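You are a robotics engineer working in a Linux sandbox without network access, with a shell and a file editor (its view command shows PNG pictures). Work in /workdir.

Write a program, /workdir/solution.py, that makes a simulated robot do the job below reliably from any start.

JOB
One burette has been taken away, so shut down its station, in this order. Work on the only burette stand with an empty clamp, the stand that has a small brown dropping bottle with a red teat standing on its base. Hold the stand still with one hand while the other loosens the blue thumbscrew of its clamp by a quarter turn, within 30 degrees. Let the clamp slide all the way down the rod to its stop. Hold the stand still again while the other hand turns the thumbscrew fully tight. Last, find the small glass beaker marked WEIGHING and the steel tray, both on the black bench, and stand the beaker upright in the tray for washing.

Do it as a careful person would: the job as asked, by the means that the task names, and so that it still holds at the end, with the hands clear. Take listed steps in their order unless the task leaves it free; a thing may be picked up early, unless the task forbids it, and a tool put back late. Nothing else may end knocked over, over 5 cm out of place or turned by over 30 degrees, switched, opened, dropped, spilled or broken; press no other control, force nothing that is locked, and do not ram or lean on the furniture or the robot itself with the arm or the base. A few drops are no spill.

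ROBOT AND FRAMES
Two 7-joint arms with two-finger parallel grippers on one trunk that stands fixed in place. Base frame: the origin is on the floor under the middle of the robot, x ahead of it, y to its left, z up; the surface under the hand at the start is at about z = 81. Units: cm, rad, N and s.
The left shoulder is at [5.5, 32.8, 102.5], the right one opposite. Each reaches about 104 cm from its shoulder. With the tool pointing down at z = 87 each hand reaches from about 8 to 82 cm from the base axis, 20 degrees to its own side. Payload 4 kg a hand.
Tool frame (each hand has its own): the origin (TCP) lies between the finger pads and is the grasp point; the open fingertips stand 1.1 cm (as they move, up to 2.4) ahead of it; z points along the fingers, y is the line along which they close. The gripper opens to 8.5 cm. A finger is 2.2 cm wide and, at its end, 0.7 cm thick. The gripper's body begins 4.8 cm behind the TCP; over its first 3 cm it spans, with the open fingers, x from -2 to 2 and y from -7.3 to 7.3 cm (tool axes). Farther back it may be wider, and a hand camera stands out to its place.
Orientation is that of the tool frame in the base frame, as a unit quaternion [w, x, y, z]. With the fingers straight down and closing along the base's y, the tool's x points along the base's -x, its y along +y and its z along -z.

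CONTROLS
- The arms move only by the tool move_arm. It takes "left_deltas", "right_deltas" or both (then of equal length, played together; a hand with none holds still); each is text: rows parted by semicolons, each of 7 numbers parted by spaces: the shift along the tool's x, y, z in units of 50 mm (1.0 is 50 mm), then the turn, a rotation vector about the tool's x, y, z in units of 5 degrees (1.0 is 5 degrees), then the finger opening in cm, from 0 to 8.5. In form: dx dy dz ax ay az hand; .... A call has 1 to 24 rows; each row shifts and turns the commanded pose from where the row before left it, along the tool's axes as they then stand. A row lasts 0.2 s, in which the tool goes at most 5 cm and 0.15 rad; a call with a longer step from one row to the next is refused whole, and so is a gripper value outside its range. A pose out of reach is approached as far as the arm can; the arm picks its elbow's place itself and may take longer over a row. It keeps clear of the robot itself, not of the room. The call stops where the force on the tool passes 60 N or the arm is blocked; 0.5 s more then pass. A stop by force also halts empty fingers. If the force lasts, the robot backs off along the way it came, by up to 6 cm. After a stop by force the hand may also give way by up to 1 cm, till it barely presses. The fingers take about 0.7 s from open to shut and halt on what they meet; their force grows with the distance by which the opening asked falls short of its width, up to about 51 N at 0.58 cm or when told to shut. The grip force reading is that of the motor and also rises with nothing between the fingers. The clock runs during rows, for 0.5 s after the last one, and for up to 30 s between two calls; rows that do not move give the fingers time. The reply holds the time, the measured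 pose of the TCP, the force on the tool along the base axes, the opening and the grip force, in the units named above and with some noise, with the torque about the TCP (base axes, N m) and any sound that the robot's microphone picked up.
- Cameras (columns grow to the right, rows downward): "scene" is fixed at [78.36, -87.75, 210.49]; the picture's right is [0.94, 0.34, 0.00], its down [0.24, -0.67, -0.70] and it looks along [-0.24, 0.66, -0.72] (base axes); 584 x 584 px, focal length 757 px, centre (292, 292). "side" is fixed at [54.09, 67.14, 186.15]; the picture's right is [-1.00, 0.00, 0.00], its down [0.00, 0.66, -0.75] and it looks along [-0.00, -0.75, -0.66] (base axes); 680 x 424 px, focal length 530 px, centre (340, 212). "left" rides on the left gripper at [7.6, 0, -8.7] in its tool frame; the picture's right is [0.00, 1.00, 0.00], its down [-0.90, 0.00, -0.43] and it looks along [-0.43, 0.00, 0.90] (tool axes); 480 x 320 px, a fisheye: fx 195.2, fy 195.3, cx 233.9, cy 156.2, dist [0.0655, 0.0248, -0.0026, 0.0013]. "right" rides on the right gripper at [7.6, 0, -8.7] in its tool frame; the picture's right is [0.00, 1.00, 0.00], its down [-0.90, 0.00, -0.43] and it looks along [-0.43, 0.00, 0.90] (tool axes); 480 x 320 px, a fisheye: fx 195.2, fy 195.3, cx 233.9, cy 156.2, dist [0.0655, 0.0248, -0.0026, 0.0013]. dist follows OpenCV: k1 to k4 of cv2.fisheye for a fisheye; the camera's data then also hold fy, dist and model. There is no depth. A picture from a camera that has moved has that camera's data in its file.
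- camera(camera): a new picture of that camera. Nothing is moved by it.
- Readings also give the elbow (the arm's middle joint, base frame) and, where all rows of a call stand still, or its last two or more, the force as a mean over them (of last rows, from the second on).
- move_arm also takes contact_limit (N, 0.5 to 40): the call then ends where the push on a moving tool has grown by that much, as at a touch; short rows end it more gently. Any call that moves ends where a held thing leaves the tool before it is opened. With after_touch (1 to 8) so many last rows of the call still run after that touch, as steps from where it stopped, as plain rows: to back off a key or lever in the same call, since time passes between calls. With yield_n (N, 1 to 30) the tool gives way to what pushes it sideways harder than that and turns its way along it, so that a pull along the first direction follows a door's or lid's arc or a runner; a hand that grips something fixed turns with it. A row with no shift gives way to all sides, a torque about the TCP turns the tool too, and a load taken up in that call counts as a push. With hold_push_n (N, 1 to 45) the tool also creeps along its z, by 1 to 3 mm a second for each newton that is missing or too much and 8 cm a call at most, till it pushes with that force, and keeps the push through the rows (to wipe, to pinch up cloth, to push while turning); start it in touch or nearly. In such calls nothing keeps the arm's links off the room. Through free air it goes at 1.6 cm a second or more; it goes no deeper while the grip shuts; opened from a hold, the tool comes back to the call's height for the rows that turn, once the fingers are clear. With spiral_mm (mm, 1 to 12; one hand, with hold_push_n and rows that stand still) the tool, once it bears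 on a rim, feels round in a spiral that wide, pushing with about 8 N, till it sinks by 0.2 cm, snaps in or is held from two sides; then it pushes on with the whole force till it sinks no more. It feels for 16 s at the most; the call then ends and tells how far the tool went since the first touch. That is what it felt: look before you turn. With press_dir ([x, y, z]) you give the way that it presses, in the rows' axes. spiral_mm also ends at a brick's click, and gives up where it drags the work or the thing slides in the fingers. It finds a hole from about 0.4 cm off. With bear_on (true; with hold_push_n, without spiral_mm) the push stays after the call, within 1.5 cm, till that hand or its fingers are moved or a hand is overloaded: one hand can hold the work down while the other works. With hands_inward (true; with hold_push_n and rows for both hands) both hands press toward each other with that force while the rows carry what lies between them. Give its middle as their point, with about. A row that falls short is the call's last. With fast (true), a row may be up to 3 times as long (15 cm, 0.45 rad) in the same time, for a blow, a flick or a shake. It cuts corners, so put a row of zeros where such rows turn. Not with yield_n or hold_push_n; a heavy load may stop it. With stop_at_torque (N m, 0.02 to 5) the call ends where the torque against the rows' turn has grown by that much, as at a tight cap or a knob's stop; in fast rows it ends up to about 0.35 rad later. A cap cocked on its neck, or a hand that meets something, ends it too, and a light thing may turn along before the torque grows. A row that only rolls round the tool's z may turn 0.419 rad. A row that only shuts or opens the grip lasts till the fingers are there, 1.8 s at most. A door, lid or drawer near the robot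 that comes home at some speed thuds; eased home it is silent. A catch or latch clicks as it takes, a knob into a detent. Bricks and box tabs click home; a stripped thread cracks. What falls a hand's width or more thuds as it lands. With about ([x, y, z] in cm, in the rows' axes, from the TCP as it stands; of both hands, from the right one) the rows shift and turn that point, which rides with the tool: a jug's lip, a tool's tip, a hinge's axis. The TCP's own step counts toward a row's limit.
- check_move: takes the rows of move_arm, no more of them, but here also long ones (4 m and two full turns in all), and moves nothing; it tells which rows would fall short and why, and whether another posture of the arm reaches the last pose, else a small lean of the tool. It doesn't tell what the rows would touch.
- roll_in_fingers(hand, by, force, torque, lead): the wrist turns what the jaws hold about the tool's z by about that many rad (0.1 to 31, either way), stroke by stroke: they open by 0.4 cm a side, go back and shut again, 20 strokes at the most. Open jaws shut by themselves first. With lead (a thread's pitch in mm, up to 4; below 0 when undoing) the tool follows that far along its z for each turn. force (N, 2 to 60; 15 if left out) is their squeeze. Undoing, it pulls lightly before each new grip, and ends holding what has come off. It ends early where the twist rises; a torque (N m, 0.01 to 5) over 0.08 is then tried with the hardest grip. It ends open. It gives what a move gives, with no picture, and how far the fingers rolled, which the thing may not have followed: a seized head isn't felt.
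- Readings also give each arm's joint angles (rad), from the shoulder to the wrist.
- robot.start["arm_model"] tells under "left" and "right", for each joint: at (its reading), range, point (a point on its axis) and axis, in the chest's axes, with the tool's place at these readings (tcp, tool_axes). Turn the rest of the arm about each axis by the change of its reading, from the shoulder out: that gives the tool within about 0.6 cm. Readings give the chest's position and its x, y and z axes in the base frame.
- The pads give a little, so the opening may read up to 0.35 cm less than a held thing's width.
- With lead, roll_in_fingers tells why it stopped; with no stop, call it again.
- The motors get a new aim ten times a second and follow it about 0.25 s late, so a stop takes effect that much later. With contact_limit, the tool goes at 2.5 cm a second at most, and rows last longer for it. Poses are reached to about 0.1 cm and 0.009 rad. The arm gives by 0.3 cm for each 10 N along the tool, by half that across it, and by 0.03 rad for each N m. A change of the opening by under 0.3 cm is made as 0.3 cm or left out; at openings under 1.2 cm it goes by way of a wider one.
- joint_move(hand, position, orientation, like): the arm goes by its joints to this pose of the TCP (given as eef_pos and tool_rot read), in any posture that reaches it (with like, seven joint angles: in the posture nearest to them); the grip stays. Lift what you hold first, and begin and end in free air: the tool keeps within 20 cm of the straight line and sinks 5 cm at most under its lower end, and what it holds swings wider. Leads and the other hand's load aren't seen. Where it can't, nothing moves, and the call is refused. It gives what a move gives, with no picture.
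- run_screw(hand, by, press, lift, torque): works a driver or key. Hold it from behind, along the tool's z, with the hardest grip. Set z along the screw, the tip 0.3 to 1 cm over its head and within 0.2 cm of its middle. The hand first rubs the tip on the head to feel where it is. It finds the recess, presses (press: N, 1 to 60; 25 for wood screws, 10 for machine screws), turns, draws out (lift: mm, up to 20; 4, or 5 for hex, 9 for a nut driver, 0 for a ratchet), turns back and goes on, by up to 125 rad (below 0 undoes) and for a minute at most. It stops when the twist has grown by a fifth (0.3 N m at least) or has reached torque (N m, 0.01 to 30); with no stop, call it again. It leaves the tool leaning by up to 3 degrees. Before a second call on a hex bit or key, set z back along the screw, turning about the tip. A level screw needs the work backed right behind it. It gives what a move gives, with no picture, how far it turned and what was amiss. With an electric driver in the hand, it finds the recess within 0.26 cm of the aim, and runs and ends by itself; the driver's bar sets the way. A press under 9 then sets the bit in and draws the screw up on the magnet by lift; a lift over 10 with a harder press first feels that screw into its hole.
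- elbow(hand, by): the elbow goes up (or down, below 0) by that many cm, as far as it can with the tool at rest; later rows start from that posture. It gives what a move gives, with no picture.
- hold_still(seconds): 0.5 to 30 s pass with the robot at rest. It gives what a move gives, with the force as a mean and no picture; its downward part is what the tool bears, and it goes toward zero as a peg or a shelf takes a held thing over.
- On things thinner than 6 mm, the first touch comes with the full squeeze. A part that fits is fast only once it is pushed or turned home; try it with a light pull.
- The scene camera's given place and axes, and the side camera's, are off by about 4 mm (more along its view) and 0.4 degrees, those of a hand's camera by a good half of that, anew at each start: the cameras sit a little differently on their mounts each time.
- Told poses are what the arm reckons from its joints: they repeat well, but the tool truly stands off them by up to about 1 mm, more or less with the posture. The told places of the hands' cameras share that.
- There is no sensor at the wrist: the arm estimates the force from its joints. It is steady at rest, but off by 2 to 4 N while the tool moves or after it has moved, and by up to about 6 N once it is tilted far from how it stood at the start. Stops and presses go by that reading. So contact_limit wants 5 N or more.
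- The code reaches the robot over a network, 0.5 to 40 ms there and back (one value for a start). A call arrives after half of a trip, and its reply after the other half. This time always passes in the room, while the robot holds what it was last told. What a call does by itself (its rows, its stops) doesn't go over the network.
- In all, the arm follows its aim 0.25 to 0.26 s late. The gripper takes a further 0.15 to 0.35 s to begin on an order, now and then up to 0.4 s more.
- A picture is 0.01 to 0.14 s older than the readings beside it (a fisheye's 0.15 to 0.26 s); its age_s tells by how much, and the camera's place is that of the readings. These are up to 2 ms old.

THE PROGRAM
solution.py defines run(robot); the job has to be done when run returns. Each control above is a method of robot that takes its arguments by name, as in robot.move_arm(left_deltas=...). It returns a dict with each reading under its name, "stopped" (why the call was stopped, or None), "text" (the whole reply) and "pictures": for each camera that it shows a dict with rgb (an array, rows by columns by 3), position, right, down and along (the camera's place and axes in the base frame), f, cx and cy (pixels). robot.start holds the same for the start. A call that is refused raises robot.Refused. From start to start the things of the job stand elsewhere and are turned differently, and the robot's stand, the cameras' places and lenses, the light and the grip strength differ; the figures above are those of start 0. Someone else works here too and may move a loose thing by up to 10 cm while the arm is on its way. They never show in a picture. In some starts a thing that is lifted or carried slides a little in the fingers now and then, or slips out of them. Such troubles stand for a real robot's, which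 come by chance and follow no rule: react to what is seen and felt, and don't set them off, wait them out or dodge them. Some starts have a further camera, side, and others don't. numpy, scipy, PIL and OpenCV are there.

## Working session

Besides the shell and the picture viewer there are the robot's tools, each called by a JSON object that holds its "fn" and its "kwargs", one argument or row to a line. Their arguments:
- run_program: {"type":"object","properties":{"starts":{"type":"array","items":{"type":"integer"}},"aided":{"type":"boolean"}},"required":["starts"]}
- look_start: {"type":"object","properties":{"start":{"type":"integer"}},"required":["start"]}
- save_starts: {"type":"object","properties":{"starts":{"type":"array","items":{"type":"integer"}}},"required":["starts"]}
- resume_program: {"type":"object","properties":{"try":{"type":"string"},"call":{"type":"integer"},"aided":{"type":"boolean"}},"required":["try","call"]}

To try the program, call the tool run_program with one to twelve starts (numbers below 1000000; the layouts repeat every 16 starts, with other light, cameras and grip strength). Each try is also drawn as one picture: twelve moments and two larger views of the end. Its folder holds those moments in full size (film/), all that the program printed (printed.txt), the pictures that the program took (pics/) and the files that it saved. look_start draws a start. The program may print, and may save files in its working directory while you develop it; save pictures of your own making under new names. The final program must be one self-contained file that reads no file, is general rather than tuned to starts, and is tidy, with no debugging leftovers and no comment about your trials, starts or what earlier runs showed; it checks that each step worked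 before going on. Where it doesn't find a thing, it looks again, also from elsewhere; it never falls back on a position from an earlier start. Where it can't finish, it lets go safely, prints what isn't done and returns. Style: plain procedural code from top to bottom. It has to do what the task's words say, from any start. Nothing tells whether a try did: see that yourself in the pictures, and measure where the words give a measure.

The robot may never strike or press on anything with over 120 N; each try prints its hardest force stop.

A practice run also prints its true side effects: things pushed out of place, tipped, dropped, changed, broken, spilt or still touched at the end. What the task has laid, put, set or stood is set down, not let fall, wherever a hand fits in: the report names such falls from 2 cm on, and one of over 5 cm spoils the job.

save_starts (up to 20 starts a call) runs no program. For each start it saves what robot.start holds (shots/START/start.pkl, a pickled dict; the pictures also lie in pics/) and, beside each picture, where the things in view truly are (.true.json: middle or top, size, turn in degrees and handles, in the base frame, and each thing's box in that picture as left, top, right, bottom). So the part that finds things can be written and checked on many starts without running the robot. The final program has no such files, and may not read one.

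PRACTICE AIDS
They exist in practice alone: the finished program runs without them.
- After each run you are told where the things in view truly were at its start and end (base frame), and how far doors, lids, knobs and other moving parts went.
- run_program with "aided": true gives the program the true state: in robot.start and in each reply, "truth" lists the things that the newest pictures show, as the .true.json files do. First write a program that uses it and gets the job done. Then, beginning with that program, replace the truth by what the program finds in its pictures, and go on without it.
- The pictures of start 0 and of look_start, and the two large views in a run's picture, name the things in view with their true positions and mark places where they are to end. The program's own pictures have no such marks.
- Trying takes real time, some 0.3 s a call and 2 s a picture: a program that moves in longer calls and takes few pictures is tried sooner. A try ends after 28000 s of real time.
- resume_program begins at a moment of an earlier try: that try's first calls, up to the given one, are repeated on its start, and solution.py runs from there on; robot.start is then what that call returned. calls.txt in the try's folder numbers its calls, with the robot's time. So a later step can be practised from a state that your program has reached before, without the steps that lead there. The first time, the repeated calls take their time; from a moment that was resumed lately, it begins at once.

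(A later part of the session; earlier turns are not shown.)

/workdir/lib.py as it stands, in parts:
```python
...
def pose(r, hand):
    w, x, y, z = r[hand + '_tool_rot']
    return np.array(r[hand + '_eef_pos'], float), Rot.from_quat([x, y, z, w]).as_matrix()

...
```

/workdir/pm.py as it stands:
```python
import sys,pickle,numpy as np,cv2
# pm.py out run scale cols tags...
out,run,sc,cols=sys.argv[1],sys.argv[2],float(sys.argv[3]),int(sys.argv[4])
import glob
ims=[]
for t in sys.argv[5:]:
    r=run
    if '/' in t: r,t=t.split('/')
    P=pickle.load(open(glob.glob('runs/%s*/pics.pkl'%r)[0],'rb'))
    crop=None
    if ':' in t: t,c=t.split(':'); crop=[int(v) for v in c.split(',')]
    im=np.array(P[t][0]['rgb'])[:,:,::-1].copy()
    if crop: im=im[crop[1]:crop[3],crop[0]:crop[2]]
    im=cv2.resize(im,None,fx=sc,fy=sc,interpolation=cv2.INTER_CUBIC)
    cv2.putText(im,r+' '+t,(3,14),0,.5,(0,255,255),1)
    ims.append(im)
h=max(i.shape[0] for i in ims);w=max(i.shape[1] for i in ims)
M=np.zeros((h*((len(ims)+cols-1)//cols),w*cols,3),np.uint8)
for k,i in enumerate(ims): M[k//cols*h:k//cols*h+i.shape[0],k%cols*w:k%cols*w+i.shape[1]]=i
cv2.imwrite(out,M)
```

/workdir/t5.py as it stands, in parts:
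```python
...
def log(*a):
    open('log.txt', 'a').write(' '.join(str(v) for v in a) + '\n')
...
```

View /workdir/v/a.png

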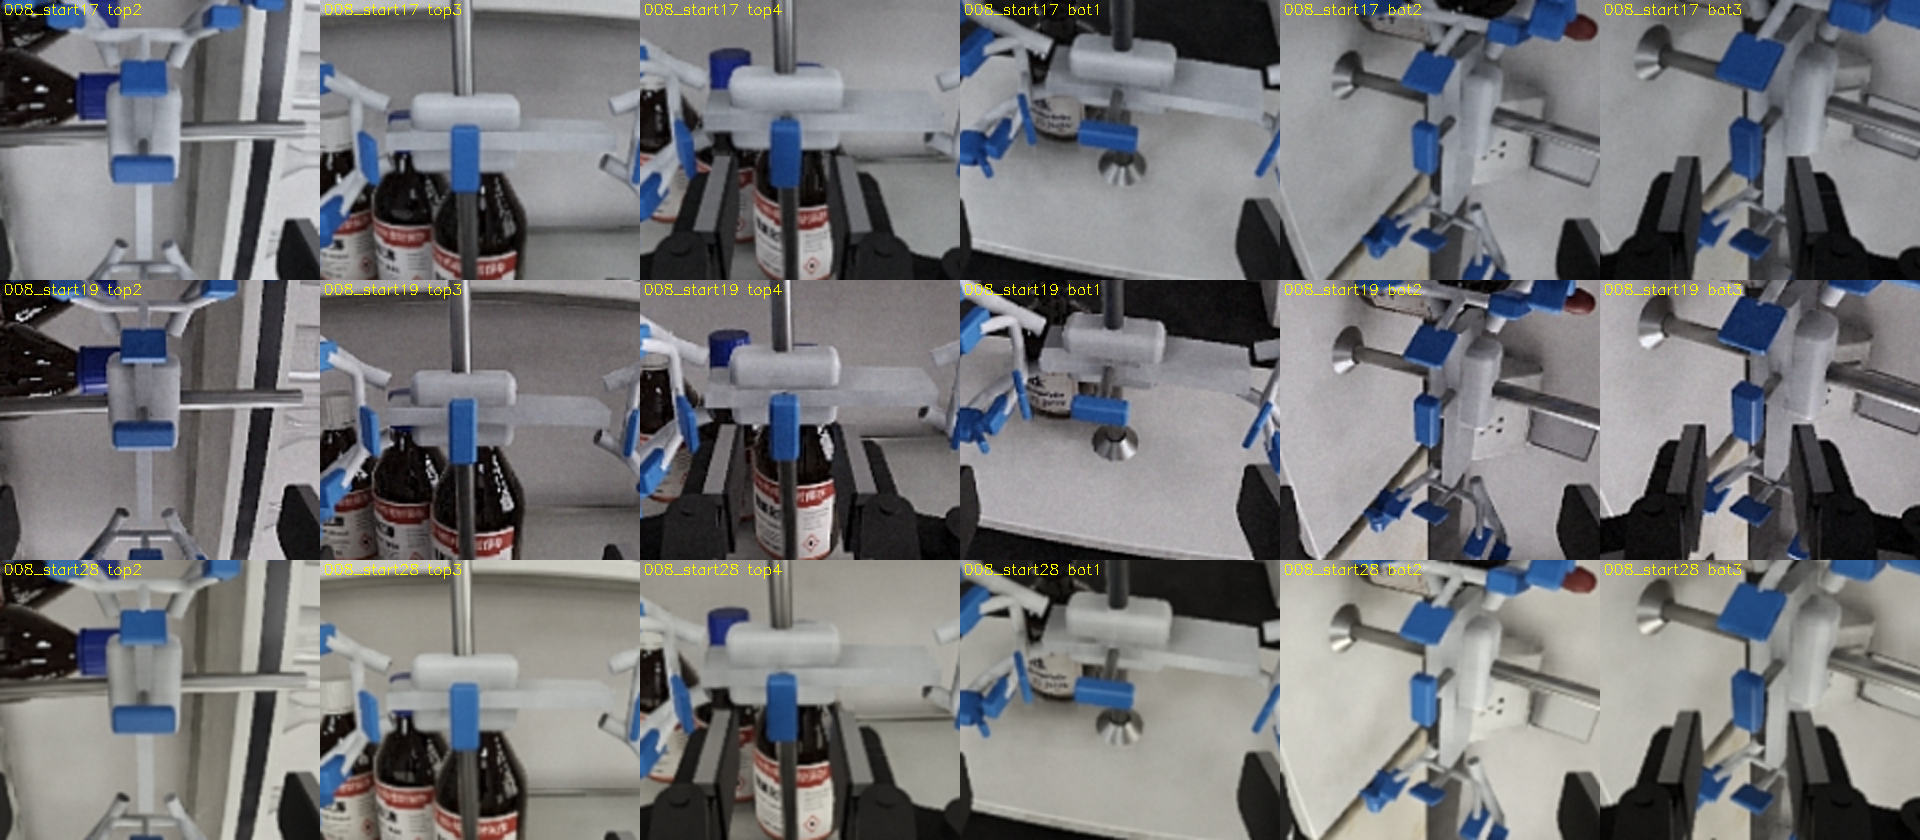

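View /workdir/v/b.png

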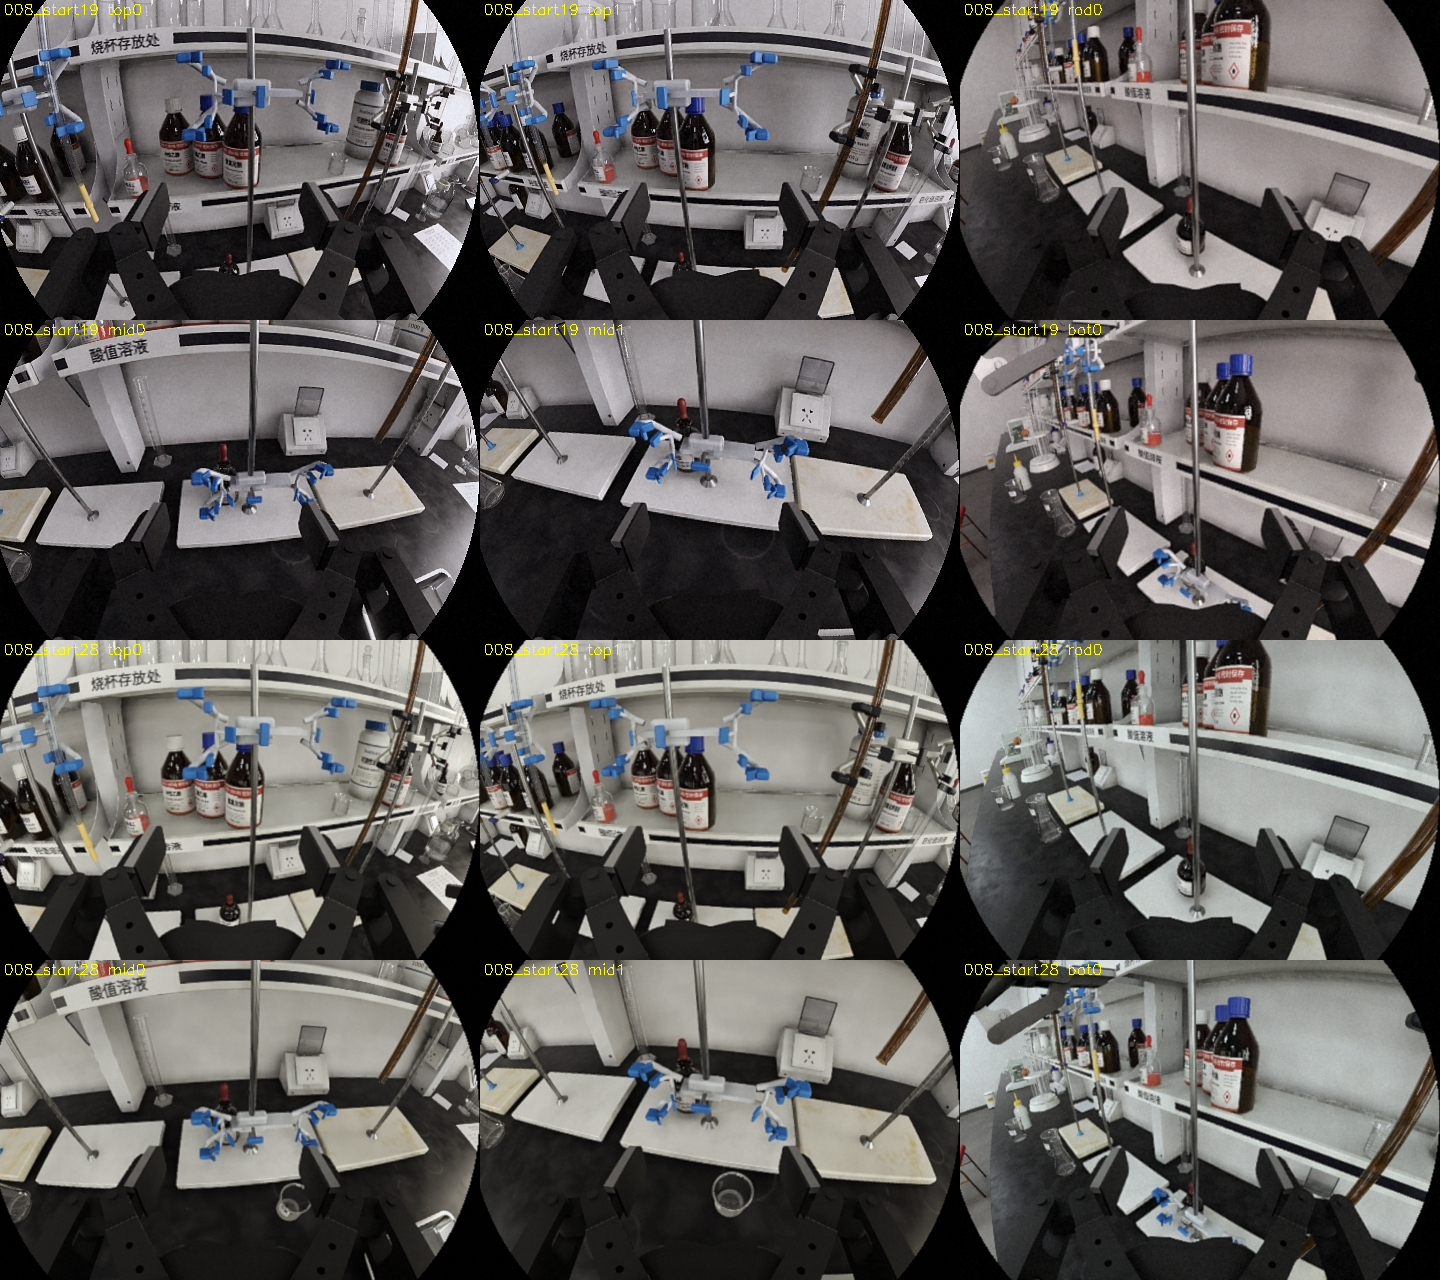

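```bash
cd /workdir; cat > per.py <<'E'
import cv2
import numpy as np
from scipy.spatial.transform import Rotation

BENCH = 81.0
BASE_TOP = BENCH + 1.8
ROD_RADIUS = 0.48
WING_AHEAD = 4.5
UP = np.array([0.0, 0.0, 1.0])


def unit(v):
    return v / np.linalg.norm(v, axis=-1, keepdims=True)


def heading(degrees):
    a = np.radians(degrees)
    return np.stack([np.cos(a), np.sin(a), 0 * a], -1)


def grid(*axes):
    return np.stack(np.meshgrid(*axes, indexing='ij'), -1).reshape(-1, len(axes))


def prepare(picture):
    """Adds white-balanced maps of brightness, blue and red to a picture."""
    view = dict(picture)
    rgb = np.asarray(picture['rgb'], np.float32)
    light = rgb.sum(2)
    low, high = np.percentile(light, [70, 97])
    rgb = rgb / np.median(rgb[(light >= low) & (light <= high)], 0)
    r, g, b = cv2.split(cv2.GaussianBlur(rgb, (0, 0), 0.7))
    view['grey'] = (r + g + b) / 3
    view['log'] = np.log(view['grey'] + 0.08)
    view['blue'] = np.minimum(g - r, b - g) / (b + 0.25)
    view['red'] = (np.minimum(r - g, r - b) - abs(g - b)) / (r + 0.25)
    view['axes'] = np.array([picture['right'], picture['down'], picture['along']], float)
    return view


def distort(view, angle):
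    return angle * np.polyval([*view['dist'][::-1], 1], angle ** 2)


def project(view, points):
    """Pixel columns and rows of points, and whether the open fingers leave them in sight."""
    x, y, z = np.moveaxis((points - view['position']) @ view['axes'].T, -1, 0)
    off = np.hypot(x, y) + 1e-9
    angle = np.arctan2(off, z)
    scale = distort(view, angle) / off
    u, v = x * scale, y * scale
    column, row = view['cx'] + view['f'] * u, view['cy'] + view['fy'] * v
    seen = (angle < 1.05) & (row > 1) & ((v < 0.13) | ((abs(u) < 0.3) & (v < 0.52)))
    return column, row, seen


def sample(view, layer, points):
    """A map's values at points in the room; NaN where they are out of sight."""
    column, row, seen = project(view, points)
    count = column.size
    flat = np.zeros((2, count + -count % 1024), np.float32)
    flat[:, :count] = column.ravel(), row.ravel()
    values = cv2.remap(view[layer], *flat.reshape(2, -1, 1024), cv2.INTER_LINEAR)
    return np.where(seen, values.ravel()[:count].reshape(seen.shape), np.nan)


def ray(view, column, row):
    u, v = (column - view['cx']) / view['f'], (row - view['cy']) / view['fy']
    off = np.hypot(u, v) + 1e-9
    angles = np.linspace(0, 1.4, 500)
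    angle = np.interp(off, distort(view, angles), angles)
    return np.array([u / off * np.sin(angle), v / off * np.sin(angle), np.cos(angle)]) @ view['axes']


def second_best(maps):
    return np.sort(np.nan_to_num(maps), 0)[-2]


def climb(score, guess, spans, rounds=4, steps=5):
    """Coarse-to-fine grid search for the parameters with the highest score."""
    best, spans = np.array(guess, float), np.array(spans, float)
    for _ in range(rounds):
        tries = best + grid(*[np.linspace(-s, s, steps) if s else [0.0] for s in spans])
        scores = score(tries)
        best, spans = tries[np.argmax(scores)], spans / 2
    return best, scores.max()


def find_teat(views):
    """The red teat of a dark bottle that stands on a light base, or None."""
    points = grid(np.arange(50, 100, 0.5), np.arange(-45, 55, 0.5), BASE_TOP + np.arange(6, 14, 0.5))
    red = second_best([sample(v, 'red', points) for v in views])
    order = np.argsort(-red)[:400]
    around = 4 * heading(np.arange(0, 360, 30))
    for i in order[red[order] > 0.1]:
        foot = np.array([*points[i, :2], BASE_TOP])
        base = np.nanmedian([sample(v, 'grey', foot + around) for v in views])
        body = np.nanmedian([sample(v, 'grey', points[i] - np.outer([3, 3.5, 4], UP)) for v in views])
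        if base > 0.6 and body < 0.4:
            return points[i], red[i], base, body
    return None


def rod_at(rod, z):
    """Points on a rod given as its foot's x and y and their change with height."""
    rise = np.asarray(z, float) - BASE_TOP
    x, y, dx, dy = np.moveaxis(np.asarray(rod), -1, 0)
    return np.stack(np.broadcast_arrays(x + dx * rise, y + dy * rise, rise + BASE_TOP), -1)


def rod_score(view, rods, heights):
    """How clearly both flanks of each rod show as edges."""
    points = rod_at(rods[:, None], heights)
    sight = points - view['position']
    side = unit(np.cross(sight, UP))
    blur = np.linalg.norm(sight, axis=-1, keepdims=True) * 1.2 / view['f']
    flanks = [abs(sample(view, 'log', points + s * (ROD_RADIUS + blur))
                  - sample(view, 'log', points + s * (ROD_RADIUS - blur))) for s in (side, -side)]
    return np.nan_to_num(np.sqrt(np.minimum(flanks[0], 0.8) * np.minimum(flanks[1], 0.8))).mean(1)


def fit_rod(views, rod, reach, heights):
    return climb(lambda rods: np.mean([rod_score(v, rods, heights) for v in views], 0),
                 rod, [reach, reach, reach / 20, reach / 20], rounds=5)


def find_rod(views, teat):
    offsets = np.arange(-13, 13, 0.25)
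    rods = grid(teat[0] + offsets, teat[1] + offsets, [0], [0])
    rods = rods[np.linalg.norm(rods[:, :2] - teat[:2], axis=1) > 2.5]
    low = BASE_TOP + np.arange(1.5, 16, 1.5)
    scores = np.prod([rod_score(v, rods, low) + 0.05 for v in views], 0)
    return fit_rod(views, rods[np.argmax(scores)], 0.8, BASE_TOP + np.arange(1.5, 30, 1))


def find_front(views, rod):
    """The heading of the stand (degrees) and how far its base reaches out in front of the rod."""
    def score(tries):
        ahead = heading(tries[:, :1])
        edge = [*rod[:2], BENCH + 0.4] - tries[:, 1:, None] * ahead + np.cross(UP, ahead) * np.arange(-10, 10.1, 0.5)[:, None]
        steps = [sample(v, 'grey', edge + 0.4 * ahead) - sample(v, 'grey', edge - 0.4 * ahead) for v in views]
        return np.nan_to_num(steps).mean((0, 2))
    tries = grid(np.arange(-30, 31, 1.5), np.arange(3, 14, 0.3))
    return climb(score, tries[np.argmax(score(tries))], [1.5, 0.3])


def find_wing(views, rod, yaw, heights):
    """The blue spot that stands in front of the rod, or None."""
    offsets = np.arange(-1.2, 1.3, 0.3)
    tries = grid(offsets, offsets, heights)
    points = rod_at(rod, tries[:, 2]) - WING_AHEAD * heading(yaw) + tries * [1, 1, 0]
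    blue = second_best([sample(v, 'blue', points) for v in views])
    if blue.max() < 0.08:
        return None
    near = np.linalg.norm(points - points[np.argmax(blue)], axis=1) < 2.5
    return points[near & (blue > 0.6 * blue.max())].mean(0), blue.max()


def wing_pixels(view, guess):
    """Columns and rows of the blue patch of the wing's size that lies nearest to the guess."""
    column, row, _ = project(view, guess)
    scale = view['f'] / np.linalg.norm(guess - view['position'])
    rows, columns = np.indices(view['blue'].shape)
    away = np.hypot(columns - column, rows - row) / scale
    peak = np.percentile(view['blue'][away < 1.3], 90)
    _, labels = cv2.connectedComponents(np.uint8(view['blue'] > max(0.05, peak / 2)))
    if not labels[away < 1].any():
        return None
    patch = labels == labels.ravel()[np.argmin(np.where(labels > 0, away, np.inf))]
    if not 0.8 < patch.sum() / scale ** 2 < 4.5 or away[patch].max() > 2.8:
        return None
    return columns[patch], rows[patch]


def locate_wing(views, guess, yaw):
    """The wing's middle and its angle from upright, solved together with the camera's mounting error."""
    equations, sides, angles = [np.hstack([np.zeros((3, 3)), np.eye(3) * 0.25])], [np.zeros(3)], []
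    ahead = heading(yaw)
    for view in views:
        pixels = wing_pixels(view, guess)
        if pixels is None:
            continue
        rays = np.array([ray(view, c, r) for c, r in zip(*pixels)])
        sight = unit(rays.mean(0))
        across = np.eye(3) - np.outer(sight, sight)
        equations.append(np.hstack([across, -across @ view['axes'].T]))
        sides.append(across @ view['position'])
        face = rays / (rays @ ahead)[:, None] @ np.array([UP, np.cross(ahead, UP)]).T
        (a, b), (_, c) = np.cov(face.T)
        angles.append(np.degrees(np.arctan2(2 * b, a - c)) / 2)
    if len(angles) < 2:
        return None
    solution, misfit = np.linalg.lstsq(np.vstack(equations), np.concatenate(sides), rcond=None)[:2]
    return solution[:3], solution[3:], np.sqrt(misfit), angles
E
cat > e1.py <<'E'
import pickle,glob,time,sys,warnings
from per import *
warnings.simplefilter('ignore')
np.set_printoptions(precision=2,suppress=True,linewidth=200)
for f in sorted(glob.glob('runs/0*8_*/pics.pkl')):
    P=pickle.load(open(f,'rb')); V={k:prepare(v[0]) for k,v in P.items()}
    ts=np.array(P['top0'][1]['third stand thumbscrew']['centre']); b=np.array(P['bot1'][1]['third stand thumbscrew']['centre'])
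    t=time.time()
    sv=[V[k] for k in ['sv0','sv1','sv2']]
    te=find_teat(sv); print(f[5:17],'teat',te[0]-ts*[1,1,0],np.array(te[1:]),round(time.time()-t,1))
    t=time.time(); rod,s=find_rod(sv,te[0]); tr=lambda z: ts+[4,0,0]+(ts[2]-z)*np.array([0,-.03,-1])
    pr=lambda n,rod,s: print('  ',n,rod_at(rod,[85,110,134])[:,:2]-np.array([tr(z)[:2] for z in [85,110,134]]).reshape(3,2) if 0 else (rod_at(rod,[85,110,134])-np.array([tr(z) for z in [85,110,134]]))[:,:2].ravel(),round(s,2))
    pr('rod',rod,s); 
    (yaw,dist),s=find_front(sv,rod); print('   front %.1f %.1f %.2f'%(yaw,dist,s),round(time.time()-t,1))
    rod,s=fit_rod(sv+[V['top0'],V['top1']],rod,.4,np.arange(84,142,1.)); pr('rod2',rod,s)
    rod3,s=fit_rod(sv+[V['top0'],V['top1'],V['rod0'],V['rod1']],rod,.4,np.arange(84,142,1.)); pr('rod3',rod3,s)
    w,s=find_wing([V['top0'],V['top1']],rod,yaw,np.arange(86,145,.3)); print('   wing',w-ts,round(s,2))
    r=locate_wing([V[k] for k in ['top0','top1','top2','top3']],w,yaw); print('   fine',r[0]-ts,r[1],r[2],np.array(r[3]))
    w,s=find_wing([V['mid0'],V['mid1']],rod,yaw,np.arange(86,145,.3)); print('   wingb',w-b,round(s,2))
    r=locate_wing([V[k] for k in ['mid1','bot1','bot2']],w,yaw); print('   fine',r[0]-b,r[1],r[2],np.array(r[3]))
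E
python3 e1.py
```

```text
008_start17/ teat [ 7.5  3.4 94.8] [0.35 0.84 0.13] 0.1
   rod [ 0.17  0.48 -0.14  0.33 -0.44  0.18] 0.43
   front 0.8 7.0 0.54 0.2
   rod2 [ 0.24  0.5  -0.17  0.36 -0.56  0.22] 0.27
   rod3 [ 0.17  0.47 -0.21  0.35 -0.57  0.23] 0.24
   wing [-0.63  0.26  0.17] 0.21
   fine [-0.49 -0.07  0.01] [0.24 0.15 0.17] [0.25] [-1.5   0.99  0.58 -0.18]
   wingb [-0.31  0.23  0.37] 0.24
   fine [-0.6   0.01  0.35] [-0.02  0.19  0.12] [0.15] [ 79.89 -87.6  -85.87]
008_start18/ teat [ 7.   2.9 95.8] [0.36 0.87 0.18] 0.1
   rod [-0.2   0.05 -0.51  0.05 -0.81  0.05] 0.41
   front 0.2 6.7 0.58 0.2
   rod2 [-0.58  0.18 -0.29 -0.06 -0.02 -0.28] 0.24
   rod3 [ 0.01  0.04 -0.16 -0.09 -0.33 -0.21] 0.22
   wing [-0.06 -0.18  0.27] 0.21
   fine [-0.06 -0.11  0.09] [-0.01 -0.08  0.26] [0.61] [-0.84 -0.68 -0.19 -0.37]
   wingb [-0.41  0.12 -0.05] 0.23
   fine [-0.16 -0.01  0.21] [ 0.04 -0.18 -0.13] [0.2] [ 79.88 -89.91 -86.75]
008_start19/ teat [ 8.5  3.4 94.3] [0.38 0.82 0.1 ] 0.1
   rod [ 1.5   1.4  -0.43  0.03 -2.29 -1.29] 0.36
   front 0.5 8.0 0.54 0.2
   rod2 [ 1.53  0.77 -0.37  0.18 -2.2  -0.39] 0.24
   rod3 [ 1.59  0.12  0.09  0.4  -1.35  0.67] 0.23Traceback (most recent call last):
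  File "/workdir/e1.py", line 17, in <module>
    w,s=find_wing([V['top0'],V['top1']],rod,yaw,np.arange(86,145,.3)); print('   wing',w-ts,round(s,2))
    ^^^
TypeError: cannot unpack non-iterable NoneType object
```

```bash
cd /workdir; cat > e2.py <<'E'
import pickle,glob,time,sys,warnings
from per import *
from lib import pose
ims=[]
for f in sorted(glob.glob('runs/0*8_*/pics.pkl'))[:4]:
    P=pickle.load(open(f,'rb'))
    row=[]
    for hand,tags in [('left',['sv0','sv1','top0','top1','top2','top3']),('right',['sv2','rod0','bot0'])]:
        im=np.mean([np.asarray(P[t][0]['rgb'],float) for t in tags],0)
        im=np.clip((im/255)**.6*300,0,255).astype(np.uint8)[170:250,130:350,::-1]
        im=cv2.resize(im,None,fx=4,fy=4,interpolation=cv2.INTER_CUBIC)
        v=prepare(P[tags[0]][0]); p,R=pose(P[tags[0]][2],hand)
        for s in (1,-1):
            pts=np.array([[1.1,4.95,-2],[1.1,4.95,1.1],[1.1,4.25,1.1],[-1.1,4.25,1.1],[-1.1,4.25,-2]])*[1,s,1]
            c,r,_=project(v,p+pts@R.T)
            for a,b in zip(c,r): cv2.circle(im,(int((a-130+.5)*4),int((b-170+.5)*4)),2,(0,0,255),-1)
        row.append(im)
    ims.append(np.hstack(row))
cv2.imwrite('v/a.png',np.vstack(ims))
E
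python3 e2.py
```

```text
(no output)
```

View /workdir/v/a.png

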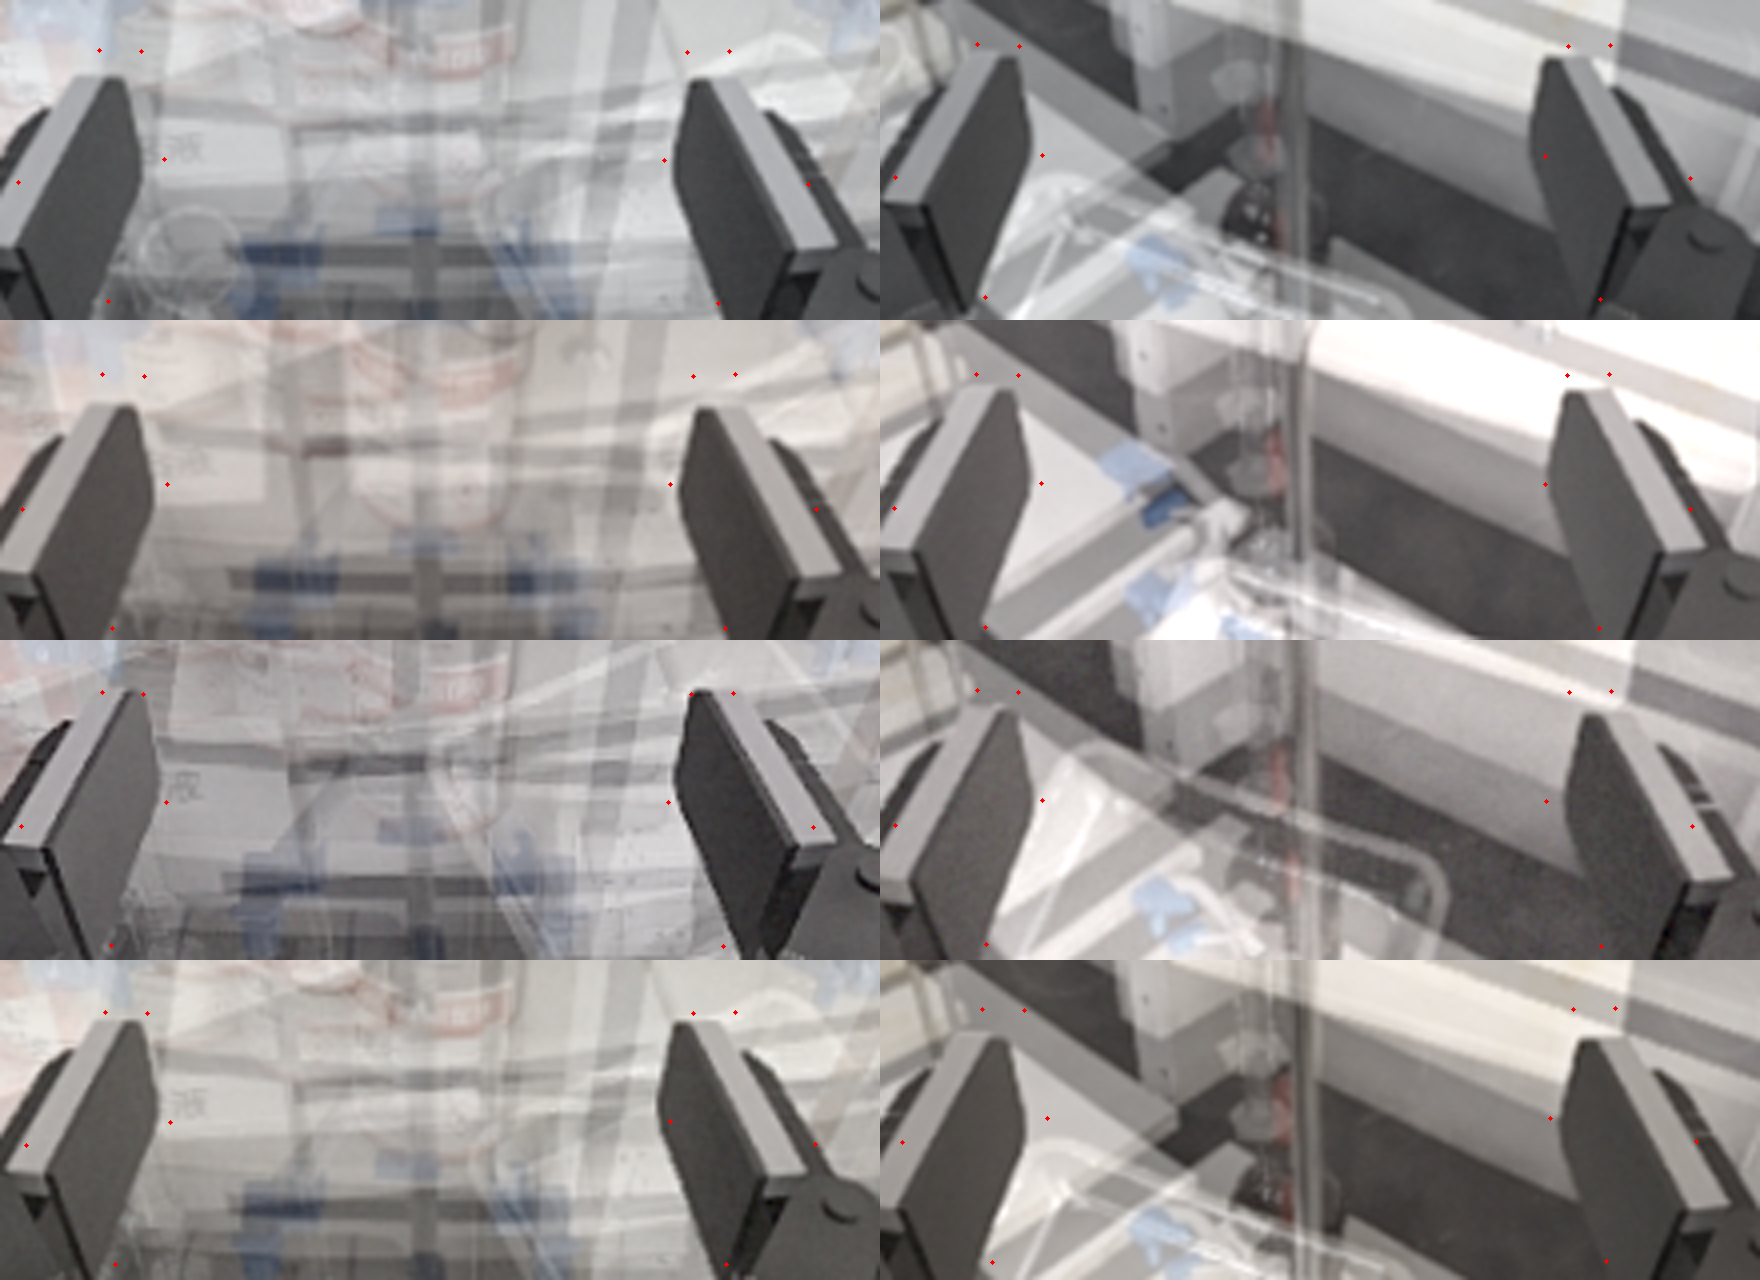

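```bash
cd /workdir; cat > e3.py <<'E'
import pickle,glob,time,sys,warnings
from per import *
from lib import pose
np.set_printoptions(precision=2,suppress=True,linewidth=200)
def samp(view,layer,points):
    column,row,seen=project(view,points)
    from scipy.ndimage import map_coordinates
    return map_coordinates(view[layer],[row,column],order=1)
def model(w,zf=1.1,zr=-2.65,xt=1.1):
    E=[]
    for s in (1,-1):
        for z in np.linspace(zr+.2,zf-.5,8): E.append([xt,s*w,z,0,s,0])
        for y in np.linspace(.15,.6,4): E.append([xt,s*(w+y),zr,0,0,1])
        for z in np.linspace(-1,zf-.5,4): E.append([-xt,s*w,z,0,-s,0])
        for x in np.linspace(-.7,.7,4): E.append([x,s*w,zf,0,-s,0])
    return np.array(E)
def cal(views,poses,E):
    def score(d):
        t=0
        for v,(p,R) in zip(views,poses):
            pts=p+(E[:,:3]-d[:,None])@R.T; n=E[:,3:]@R.T*.07
            t=t+(samp(v,'log',pts+n)-samp(v,'log',pts-n)).mean(1)
        return t/len(views)
    g=grid(*[np.arange(-.8,.81,.1)]*3)
    return climb(score,g[np.argmax(score(g))],[.1,.1,.1],3)
if __name__=='__main__':
  A=[]
  for f in sorted(glob.glob('runs/0*8_*/pics.pkl')):
    P=pickle.load(open(f,'rb'))
    for hand,tagsets in [('left',[['sv0','sv1'],['top0','top1'],['sv0','sv1','top0','top1'],['top2','top3','bot1','bot2']]),('right',[['sv2'],['rod0'],['sv2','rod0']])]:
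        out=[]
        for tags in tagsets:
            d,s=cal([prepare(P[t][0]) for t in tags],[pose(P[t][2],hand) for t in tags],model(4.25))
            out.append('%s %.2f'%(d,s))
            if len(out)==3:A.append(d)
        print(f[5:16],hand,' | '.join(out))
  print(np.mean(A,0),np.std(A,0))
E
python3 e3.py
```

```text
008_start17 left [-0.28  0.12  0.66] 0.51 | [-0.26  0.16  0.62] 0.69 | [-0.28  0.15  0.65] 0.59 | [-0.24  0.14  0.62] 0.65
008_start17 right [ 0.06  0.21 -0.28] 0.48 | [-0.03  0.24 -0.24] 0.67 | [ 0.01  0.24 -0.25] 0.55
008_start18 left [-0.1   0.04  0.51] 0.51 | [-0.11 -0.01  0.51] 0.62 | [-0.11  0.01  0.51] 0.54 | [-0.08  0.01  0.54] 0.62
008_start18 right [-0.19  0.06  0.21] 0.41 | [-0.15  0.07  0.21] 0.61 | [-0.16  0.07  0.21] 0.50
008_start19 left [-0.41  0.02  0.09] 0.57 | [-0.41  0.01  0.05] 0.68 | [-0.41  0.01  0.07] 0.62 | [-0.39 -0.04  0.05] 0.64
008_start19 right [-0.31 -0.06  0.54] 0.47 | [-0.26 -0.1   0.57] 0.66 | [-0.29 -0.09  0.55] 0.53
008_start20 left [-0.08  0.22 -0.11] 0.50 | [-0.05  0.16 -0.16] 0.70 | [-0.06  0.19 -0.14] 0.57 | [-0.04  0.14 -0.19] 0.59
008_start20 right [-0.28  0.1   0.71] 0.55 | [-0.28  0.1   0.74] 0.68 | [-0.28  0.1   0.72] 0.61
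008_start28 left [-0.48  0.17  0.51] 0.59 | [-0.48  0.16  0.49] 0.64 | [-0.48  0.17  0.51] 0.61 | [-0.46  0.12  0.51] 0.60
008_start28 right [0.02 0.21 0.06] 0.46 | [0.07 0.21 0.05] 0.62 | [0.05 0.21 0.06] 0.53
008_start29 left [-0.35  0.05  0.5 ] 0.59 | [-0.38  0.02  0.49] 0.63 | [-0.36  0.04  0.49] 0.60 | [-0.33  0.02  0.5 ] 0.60
008_start29 right [-0.29 -0.08  0.19] 0.52 | [-0.3  -0.11  0.21] 0.65 | [-0.29 -0.1   0.19] 0.56
[-0.22  0.08  0.3 ] [0.16 0.11 0.3 ]
```

```bash
cd /workdir; cat > e4.py <<'E'
from e3 import *
from scipy.optimize import least_squares
obs=[]
for f in sorted(glob.glob('runs/0*8_*/pics.pkl')):
    P=pickle.load(open(f,'rb')); tags=['sv0','sv1','top0','top1']
    d,s=cal([prepare(P[t][0]) for t in tags],[pose(P[t][2],'left') for t in tags],model(4.25))
    for t in ['top0','top1','top2','top3','top4','mid0','mid1','bot1','bot2','bot3','bot8']:
        v=prepare(P[t][0]); ts=np.array(P[t][1]['third stand thumbscrew']['centre']); p,R=pose(P[t][2],'left')
        px=wing_pixels(v,ts-[.4,0,0])
        if px is None: print('none',f,t); continue
        sight=unit(np.mean([ray(v,c,r) for c,r in zip(*px)],0))
        obs.append((f[14:16],t,ts,v['position'],R,d,sight))
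def res(x,k=1):
    o=[]
    for s,t,ts,c,R,d,sight in obs:
        e=ts+x[3:6]-(c+R@(k*d+x[:3])); o.append(R.T@(e-sight*(e@sight)))
    return np.array(o)
for k in (0,1):
    r=least_squares(lambda x:res(x,k).ravel(),np.zeros(6)); print(k,r.x,np.sqrt((res(r.x,k)**2).sum(1).mean()))
E=res(r.x)
for t in ['top0','top1','top2','top3','top4','mid0','mid1','bot1','bot2','bot3','bot8']: print(t,E[[o[1]==t for o in obs]].mean(0),E[[o[1]==t for o in obs]].std(0))
for s in sorted(set(o[0] for o in obs)): print(s,E[[o[0]==s for o in obs]].mean(0),E[[o[0]==s for o in obs]].std(0))
E
python3 e4.py
```

```text
0 [-0.16  0.13  0.48  0.12  0.03  0.03] 0.2245844460872454
1 [0.15 0.04 0.05 0.1  0.03 0.03] 0.16769071137413086
top0 [-0.08 -0.03 -0.  ] [0.25 0.11 0.02]
top1 [ 0.   -0.07 -0.02] [0.12 0.14 0.04]
top2 [0.01 0.01 0.01] [0.06 0.11 0.03]
top3 [ 0.04 -0.07  0.01] [0.06 0.1  0.02]
top4 [ 0.   -0.07  0.  ] [0.04 0.04 0.02]
mid0 [0.04 0.17 0.  ] [0.09 0.1  0.06]
mid1 [0.01 0.09 0.01] [0.08 0.13 0.03]
bot1 [ 0.   -0.03  0.  ] [0.05 0.1  0.03]
bot2 [ 0.03 -0.02  0.01] [0.08 0.08 0.04]
bot3 [-0.04  0.01 -0.02] [0.07 0.05 0.04]
bot8 [-0.02  0.02 -0.01] [0.07 0.12 0.03]
17 [-0.02 -0.05 -0.01] [0.08 0.11 0.03]
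18 [-0.01 -0.06  0.01] [0.2  0.14 0.05]
19 [0.04 0.15 0.  ] [0.09 0.1  0.04]
20 [-0.  0. -0.] [0.05 0.1  0.02]
28 [ 0.02 -0.01  0.01] [0.08 0.06 0.03]
29 [-0.02 -0.03 -0.01] [0.06 0.09 0.03]
```

```bash
cd /workdir; python3 - <<'E'
s=open('per.py').read()
a=s.index('def rod_score'); b=s.index('def find_front')
s=s[:a]+'''def flanks(view, points):
    """How clearly both edges of an upright rod show at these points."""
    sight = points - view['position']
    side = unit(np.cross(sight, UP))
    blur = np.linalg.norm(sight, axis=-1, keepdims=True) * 1.2 / view['f']
    steps = [abs(sample(view, 'log', points + s * (ROD_RADIUS + blur))
                 - sample(view, 'log', points + s * (ROD_RADIUS - blur))) for s in (side, -side)]
    return np.nan_to_num(np.sqrt(np.minimum(steps, 0.8).prod(0)))


def fit_rod(views, rod, reach, length):
    """Finds the rod in each view within reach of the guess and intersects those sightings."""
    rise = np.arange(1.5, length, 0.7)
    line = rod_at(rod, BASE_TOP + rise)
    shifts = np.arange(-reach, reach + 0.01, 0.07)
    shifts = grid(shifts, shifts) @ [1 - rise / length, rise / length]
    equations, sides, clarity = [np.diag([0.05, 0.05, 1, 1])], [rod * [0.05, 0.05, 1, 1]], []
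    for view in views:
        side = unit(np.cross(line - view['position'], UP))
        tries = line + shifts[..., None] * side
        scores = flanks(view, tries)
        best = np.argmax(scores.sum(1))
        weight = scores[best] * 25 / np.linalg.norm(line - view['position'], axis=1)
        equations.append(np.hstack([side[:, :2], side[:, :2] * rise[:, None]]) * weight[:, None])
        sides.append((side * tries[best]).sum(1) * weight)
        clarity.append(scores[best].mean())
    equations, sides = np.vstack(equations), np.concatenate(sides)
    rod = np.linalg.lstsq(equations, sides, rcond=None)[0]
    return rod, clarity, np.std(equations @ rod - sides)


def find_rod(views, teat):
    offsets = np.arange(-13, 13, 0.25)
    feet = teat[:2] + grid(offsets, offsets)
    feet = feet[np.linalg.norm(feet - teat[:2], axis=1) > 2.5]
    points = rod_at(np.hstack([feet, 0 * feet])[:, None], BASE_TOP + np.arange(1.5, 22, 1.5))
    scores = np.prod([flanks(v, points).mean(1) + 0.05 for v in views], 0)
    return fit_rod(views, np.array([*feet[np.argmax(scores)], 0, 0]), 1.5, 30)


'''+s[b:]
a=s.index('def locate_wing')
s=s[:a]+'''def locate_wing(views, guess, yaw):
    """The wing's middle, and how far it is turned from upright (degrees, clockwise as seen from the front)."""
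    equations, sides, turns = [], [], []
    ahead = heading(yaw)
    for view in views:
        pixels = wing_pixels(view, guess)
        if pixels is None:
            continue
        rays = np.array([ray(view, c, r) for c, r in zip(*pixels)])
        sight = unit(rays.mean(0))
        across = (np.eye(3) - np.outer(sight, sight)) * 15 / np.linalg.norm(guess - view['position'])
        equations.append(across)
        sides.append(across @ view['position'])
        face = rays / (rays @ ahead)[:, None] @ np.array([UP, np.cross(ahead, UP)]).T
        (a, b), (_, c) = np.cov(face.T)
        turns.append(np.degrees(np.arctan2(2 * b, a - c)) / 2)
    if len(turns) < 2:
        return None
    solution, misfit = np.linalg.lstsq(np.vstack(equations), np.concatenate(sides), rcond=None)[:2]
    return solution, np.sqrt(misfit), turns
'''
s=s.replace('WING_AHEAD = 4.5','WING_AHEAD = 3.9')
s=s.replace('''def sample(view, layer, points):
    """A map's values at points in the room; NaN where they are out of sight."""''','''def sample(view, layer, points, hidden=np.nan):
    """A map's values at points in the room; NaN where they are out of sight."""''')
s=s.replace('''    return np.where(seen, values.ravel()[:count].reshape(seen.shape), np.nan)''','''    values = values.ravel()[:count].reshape(seen.shape)
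    return values if hidden is None else np.where(seen, values, hidden)''')
s+='''

def mount_error(views):
    """How far a hand's camera sits from its told place (tool axes), from the edges of the open pads."""
    edges = []
    for s in (1, -1):
        edges += [[1.1, s * 4.25, z, 0, s, 0] for z in np.linspace(-2.45, 0.6, 8)]
        edges += [[1.1, s * y, -2.65, 0, 0, 1] for y in np.linspace(4.4, 4.85, 4)]
        edges += [[-1.1, s * 4.25, z, 0, -s, 0] for z in np.linspace(-1, 0.6, 4)]
        edges += [[x, s * 4.25, 1.1, 0, -s, 0] for x in np.linspace(-0.7, 0.7, 4)]
    places, lighter = np.hsplit(np.array(edges), 2)

    def score(errors):
        steps = []
        for view in views:
            tcp, axes = view['tool']
            points, step = tcp + (places - errors[:, None]) @ axes.T, 0.07 * lighter @ axes.T
            steps.append(sample(view, 'log', points + step, None) - sample(view, 'log', points - step, None))
        return np.mean(steps, (0, 2))
    tries = grid(*[np.arange(-1.2, 1.21, 0.12)] * 3)
    return climb(score, tries[np.argmax(score(tries))], [0.1] * 3, 3)
'''
open('per.py','w').write(s)
E
cat > ld.py <<'E'
import pickle,glob,time,sys,warnings
from per import *
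from lib import pose
warnings.simplefilter('ignore')
np.set_printoptions(precision=2,suppress=True,linewidth=200)
RIGHT=('sv2','rod','bot0')
def load(f):
    P=pickle.load(open(f,'rb')); V={}
    for k,v in P.items():
        V[k]=prepare(v[0]); V[k]['hand']='right' if k.startswith(RIGHT) else 'left'; V[k]['tool']=pose(v[2],V[k]['hand']); V[k]['truth']=v[1]
    for h,tags in [('left',['sv0','sv1']),('right',['sv2'])]:
        d,s=mount_error([V[t] for t in tags])
        for v in V.values():
            if v['hand']==h: v['position']=v['position']+v['tool'][1]@(d+[.1,0,0])
    return V
E
cat > e1.py <<'E'
from ld import *
for f in sorted(glob.glob('runs/0*8_*/pics.pkl')):
    V=load(f)
    ts=np.array(V['top0']['truth']['third stand thumbscrew']['centre']); b=np.array(V['bot1']['truth']['third stand thumbscrew']['centre'])
    t=time.time()
    sv=[V[k] for k in ['sv0','sv1','sv2']]
    te=find_teat(sv); print(f[5:17],'teat',te[0]-ts*[1,1,0],np.array(te[1:]),round(time.time()-t,1))
    tr=lambda z: ts+[4,0,0]+(ts[2]-z)*np.array([0,-.03,-1])
    pr=lambda n,r: print('  ',n,(rod_at(r[0],[85,110,134])-np.array([tr(z) for z in [85,110,134]]))[:,:2].ravel(),np.array(r[1]),round(r[2],3))
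    t=time.time(); r=find_rod(sv,te[0]); pr('rod ',r); rod=r[0]
    (yaw,dist),s=find_front(sv,rod); print('   front %.1f %.1f %.2f'%(yaw,dist,s),round(time.time()-t,1))
    r=fit_rod(sv+[V['top0'],V['top1']],rod,1.2,58); pr('rod2',r); rod=r[0]
    r=fit_rod(sv+[V['top0'],V['top1'],V['rod0']],rod,.8,58); pr('rod3',r)
    w,s=find_wing([V['top0'],V['top1']],rod,yaw,np.arange(86,145,.3)); print('   wing',w-ts,round(s,2),end='')
    r=locate_wing([V[k] for k in ['top2','top3']],w,yaw); print('   fine',r[0]-ts,r[1],np.array(r[2]))
    w,s=find_wing([V['mid0'],V['mid1']],rod,yaw,np.arange(86,145,.3)); print('   wingb',w-b,round(s,2),end='')
    r=locate_wing([V[k] for k in ['bot1','bot2']],w,yaw); print('   fine',r[0]-b,r[1],np.array(r[2]))
E
python3 e1.py
```

```text
008_start17/ teat [ 9.5  3.4 94.3] [0.35 0.75 0.12] 0.1
   rod  [-0.06  0.23  0.49  0.16  1.02  0.09] [0.47 0.51 0.31] 0.042
   front 0.8 6.5 0.49 0.2
   rod2 [ 0.18  0.17  0.02  0.16 -0.14  0.15] [0.26 0.29 0.19 0.32 0.32] 0.029
   rod3 [ 0.09  0.17 -0.08  0.16 -0.24  0.14] [0.26 0.29 0.19 0.33 0.3  0.25] 0.027
   wing [-0.05  0.1   0.09] 0.21   fine [ 0.33 -0.13 -0.07] [0.07] [ 0.58 -0.17]
   wingb [ 0.43  0.1  -0.32] 0.23   fine [ 0.03 -0.13  0.13] [0.02] [-87.51 -85.93]
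008_start18/ teat [ 8.5  2.9 94.8] [0.37 0.85 0.17] 0.1
   rod  [-0.07 -0.03 -0.27  0.03 -0.46  0.09] [0.47 0.47 0.34] 0.011
   front -0.3 6.6 0.57 0.2
   rod2 [-0.22  0.02  0.   -0.1   0.22 -0.22] [0.27 0.28 0.22 0.31 0.29] 0.024
   rod3 [-0.06 -0.01 -0.02 -0.11  0.03 -0.2 ] [0.27 0.28 0.22 0.32 0.28 0.23] 0.026
   wing [ 0.41 -0.22  0.28] 0.21   fine [-0.18  0.04  0.03] [0.17] [-0.19 -0.34]
   wingb [ 0.31  0.07 -0.57] 0.23   fine [-0.14  0.08  0.28] [0.08] [ 89.27 -87.05]
008_start19/ teat [ 9.   3.4 93.8] [0.37 0.77 0.13] 0.1
   rod  [ 0.84  0.25 -0.22  0.3  -1.24  0.35] [0.51 0.53 0.42] 0.009
   front 0.2 7.5 0.60 0.2
   rod2 [0.37 0.29 0.2  0.3  0.04 0.3 ] [0.3  0.3  0.24 0.35 0.31] 0.016
   rod3 [0.19 0.28 0.13 0.31 0.07 0.33] [0.3  0.3  0.23 0.35 0.31 0.26] 0.014
   wing [ 0.27  0.21 -0.21] 0.22   fine [-0.04  0.12 -0.12] [0.1] [-0.36 -0.58]
   wingb [ 0.57  0.36 -0.75] 0.25   fine [-0.04  0.11 -0.07] [0.01] [ 86.61 -85.44]
008_start20/ teat [ 7.   2.9 95.3] [0.37 0.86 0.16] 0.1
   rod  [ 0.36  0.09  0.03  0.01 -0.3  -0.07] [0.46 0.52 0.36] 0.008
   front 0.2 6.9 0.57 0.2
   rod2 [ 0.27  0.09  0.19  0.04  0.11 -0.01] [0.28 0.3  0.21 0.33 0.33] 0.012
   rod3 [0.16 0.08 0.14 0.05 0.12 0.03] [0.28 0.3  0.21 0.34 0.33 0.27] 0.013
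   wing [ 0.21 -0.02 -0.06] 0.23   fine [-0.03 -0.06 -0.  ] [0.08] [ 0.34 -0.15]
   wingb [ 0.32  0.2  -0.29] 0.24   fine [ 0.03 -0.02  0.07] [0.07] [ 89.79 -84.68]
008_start28/ teat [ 8.5  2.9 94.3] [0.36 0.86 0.15] 0.1
   rod  [0.31 0.15 0.36 0.1  0.4  0.06] [0.44 0.49 0.33] 0.027
   front 0.2 7.0 0.61 0.2
   rod2 [0.37 0.16 0.19 0.1  0.03 0.04] [0.26 0.29 0.22 0.31 0.29] 0.021
   rod3 [0.31 0.17 0.21 0.11 0.12 0.05] [0.26 0.28 0.21 0.3  0.3  0.23] 0.022
   wing [ 0.12  0.04 -0.08] 0.2   fine [ 0.01  0.05 -0.  ] [0.03] [ 0.07 -2.03]
   wingb [ 0.43  0.15 -0.65] 0.24   fine [ 0.13 -0.03  0.  ] [0.05] [ 86.49 -85.31]
008_start29/ teat [ 8.5  2.9 94.3] [0.38 0.81 0.17] 0.1
   rod  [0.26 0.05 0.21 0.06 0.18 0.07] [0.45 0.48 0.35] 0.026
   front 0.3 6.8 0.55 0.2
   rod2 [0.23 0.04 0.14 0.03 0.05 0.02] [0.26 0.27 0.23 0.29 0.3 ] 0.018
   rod3 [0.25 0.05 0.15 0.03 0.05 0.02] [0.25 0.26 0.23 0.29 0.29 0.28] 0.016
   wing [ 0.22 -0.03  0.01] 0.23   fine [-0.16 -0.08  0.06] [0.06] [ 0.09 -0.28]
   wingb [ 0.16  0.13 -0.05] 0.23   fine [-0.01  0.03  0.07] [0.01] [ 87.63 -84.21]
```

```bash
cd /workdir
a=""; for s in 17 18 19 28 29; do for t in bk1 bk2 bk3 bk4; do a="$a 008_start$s/$t"; done; done; python3 pm.py v/a.png 007 1 4 $a
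```

```text
(no output)
```

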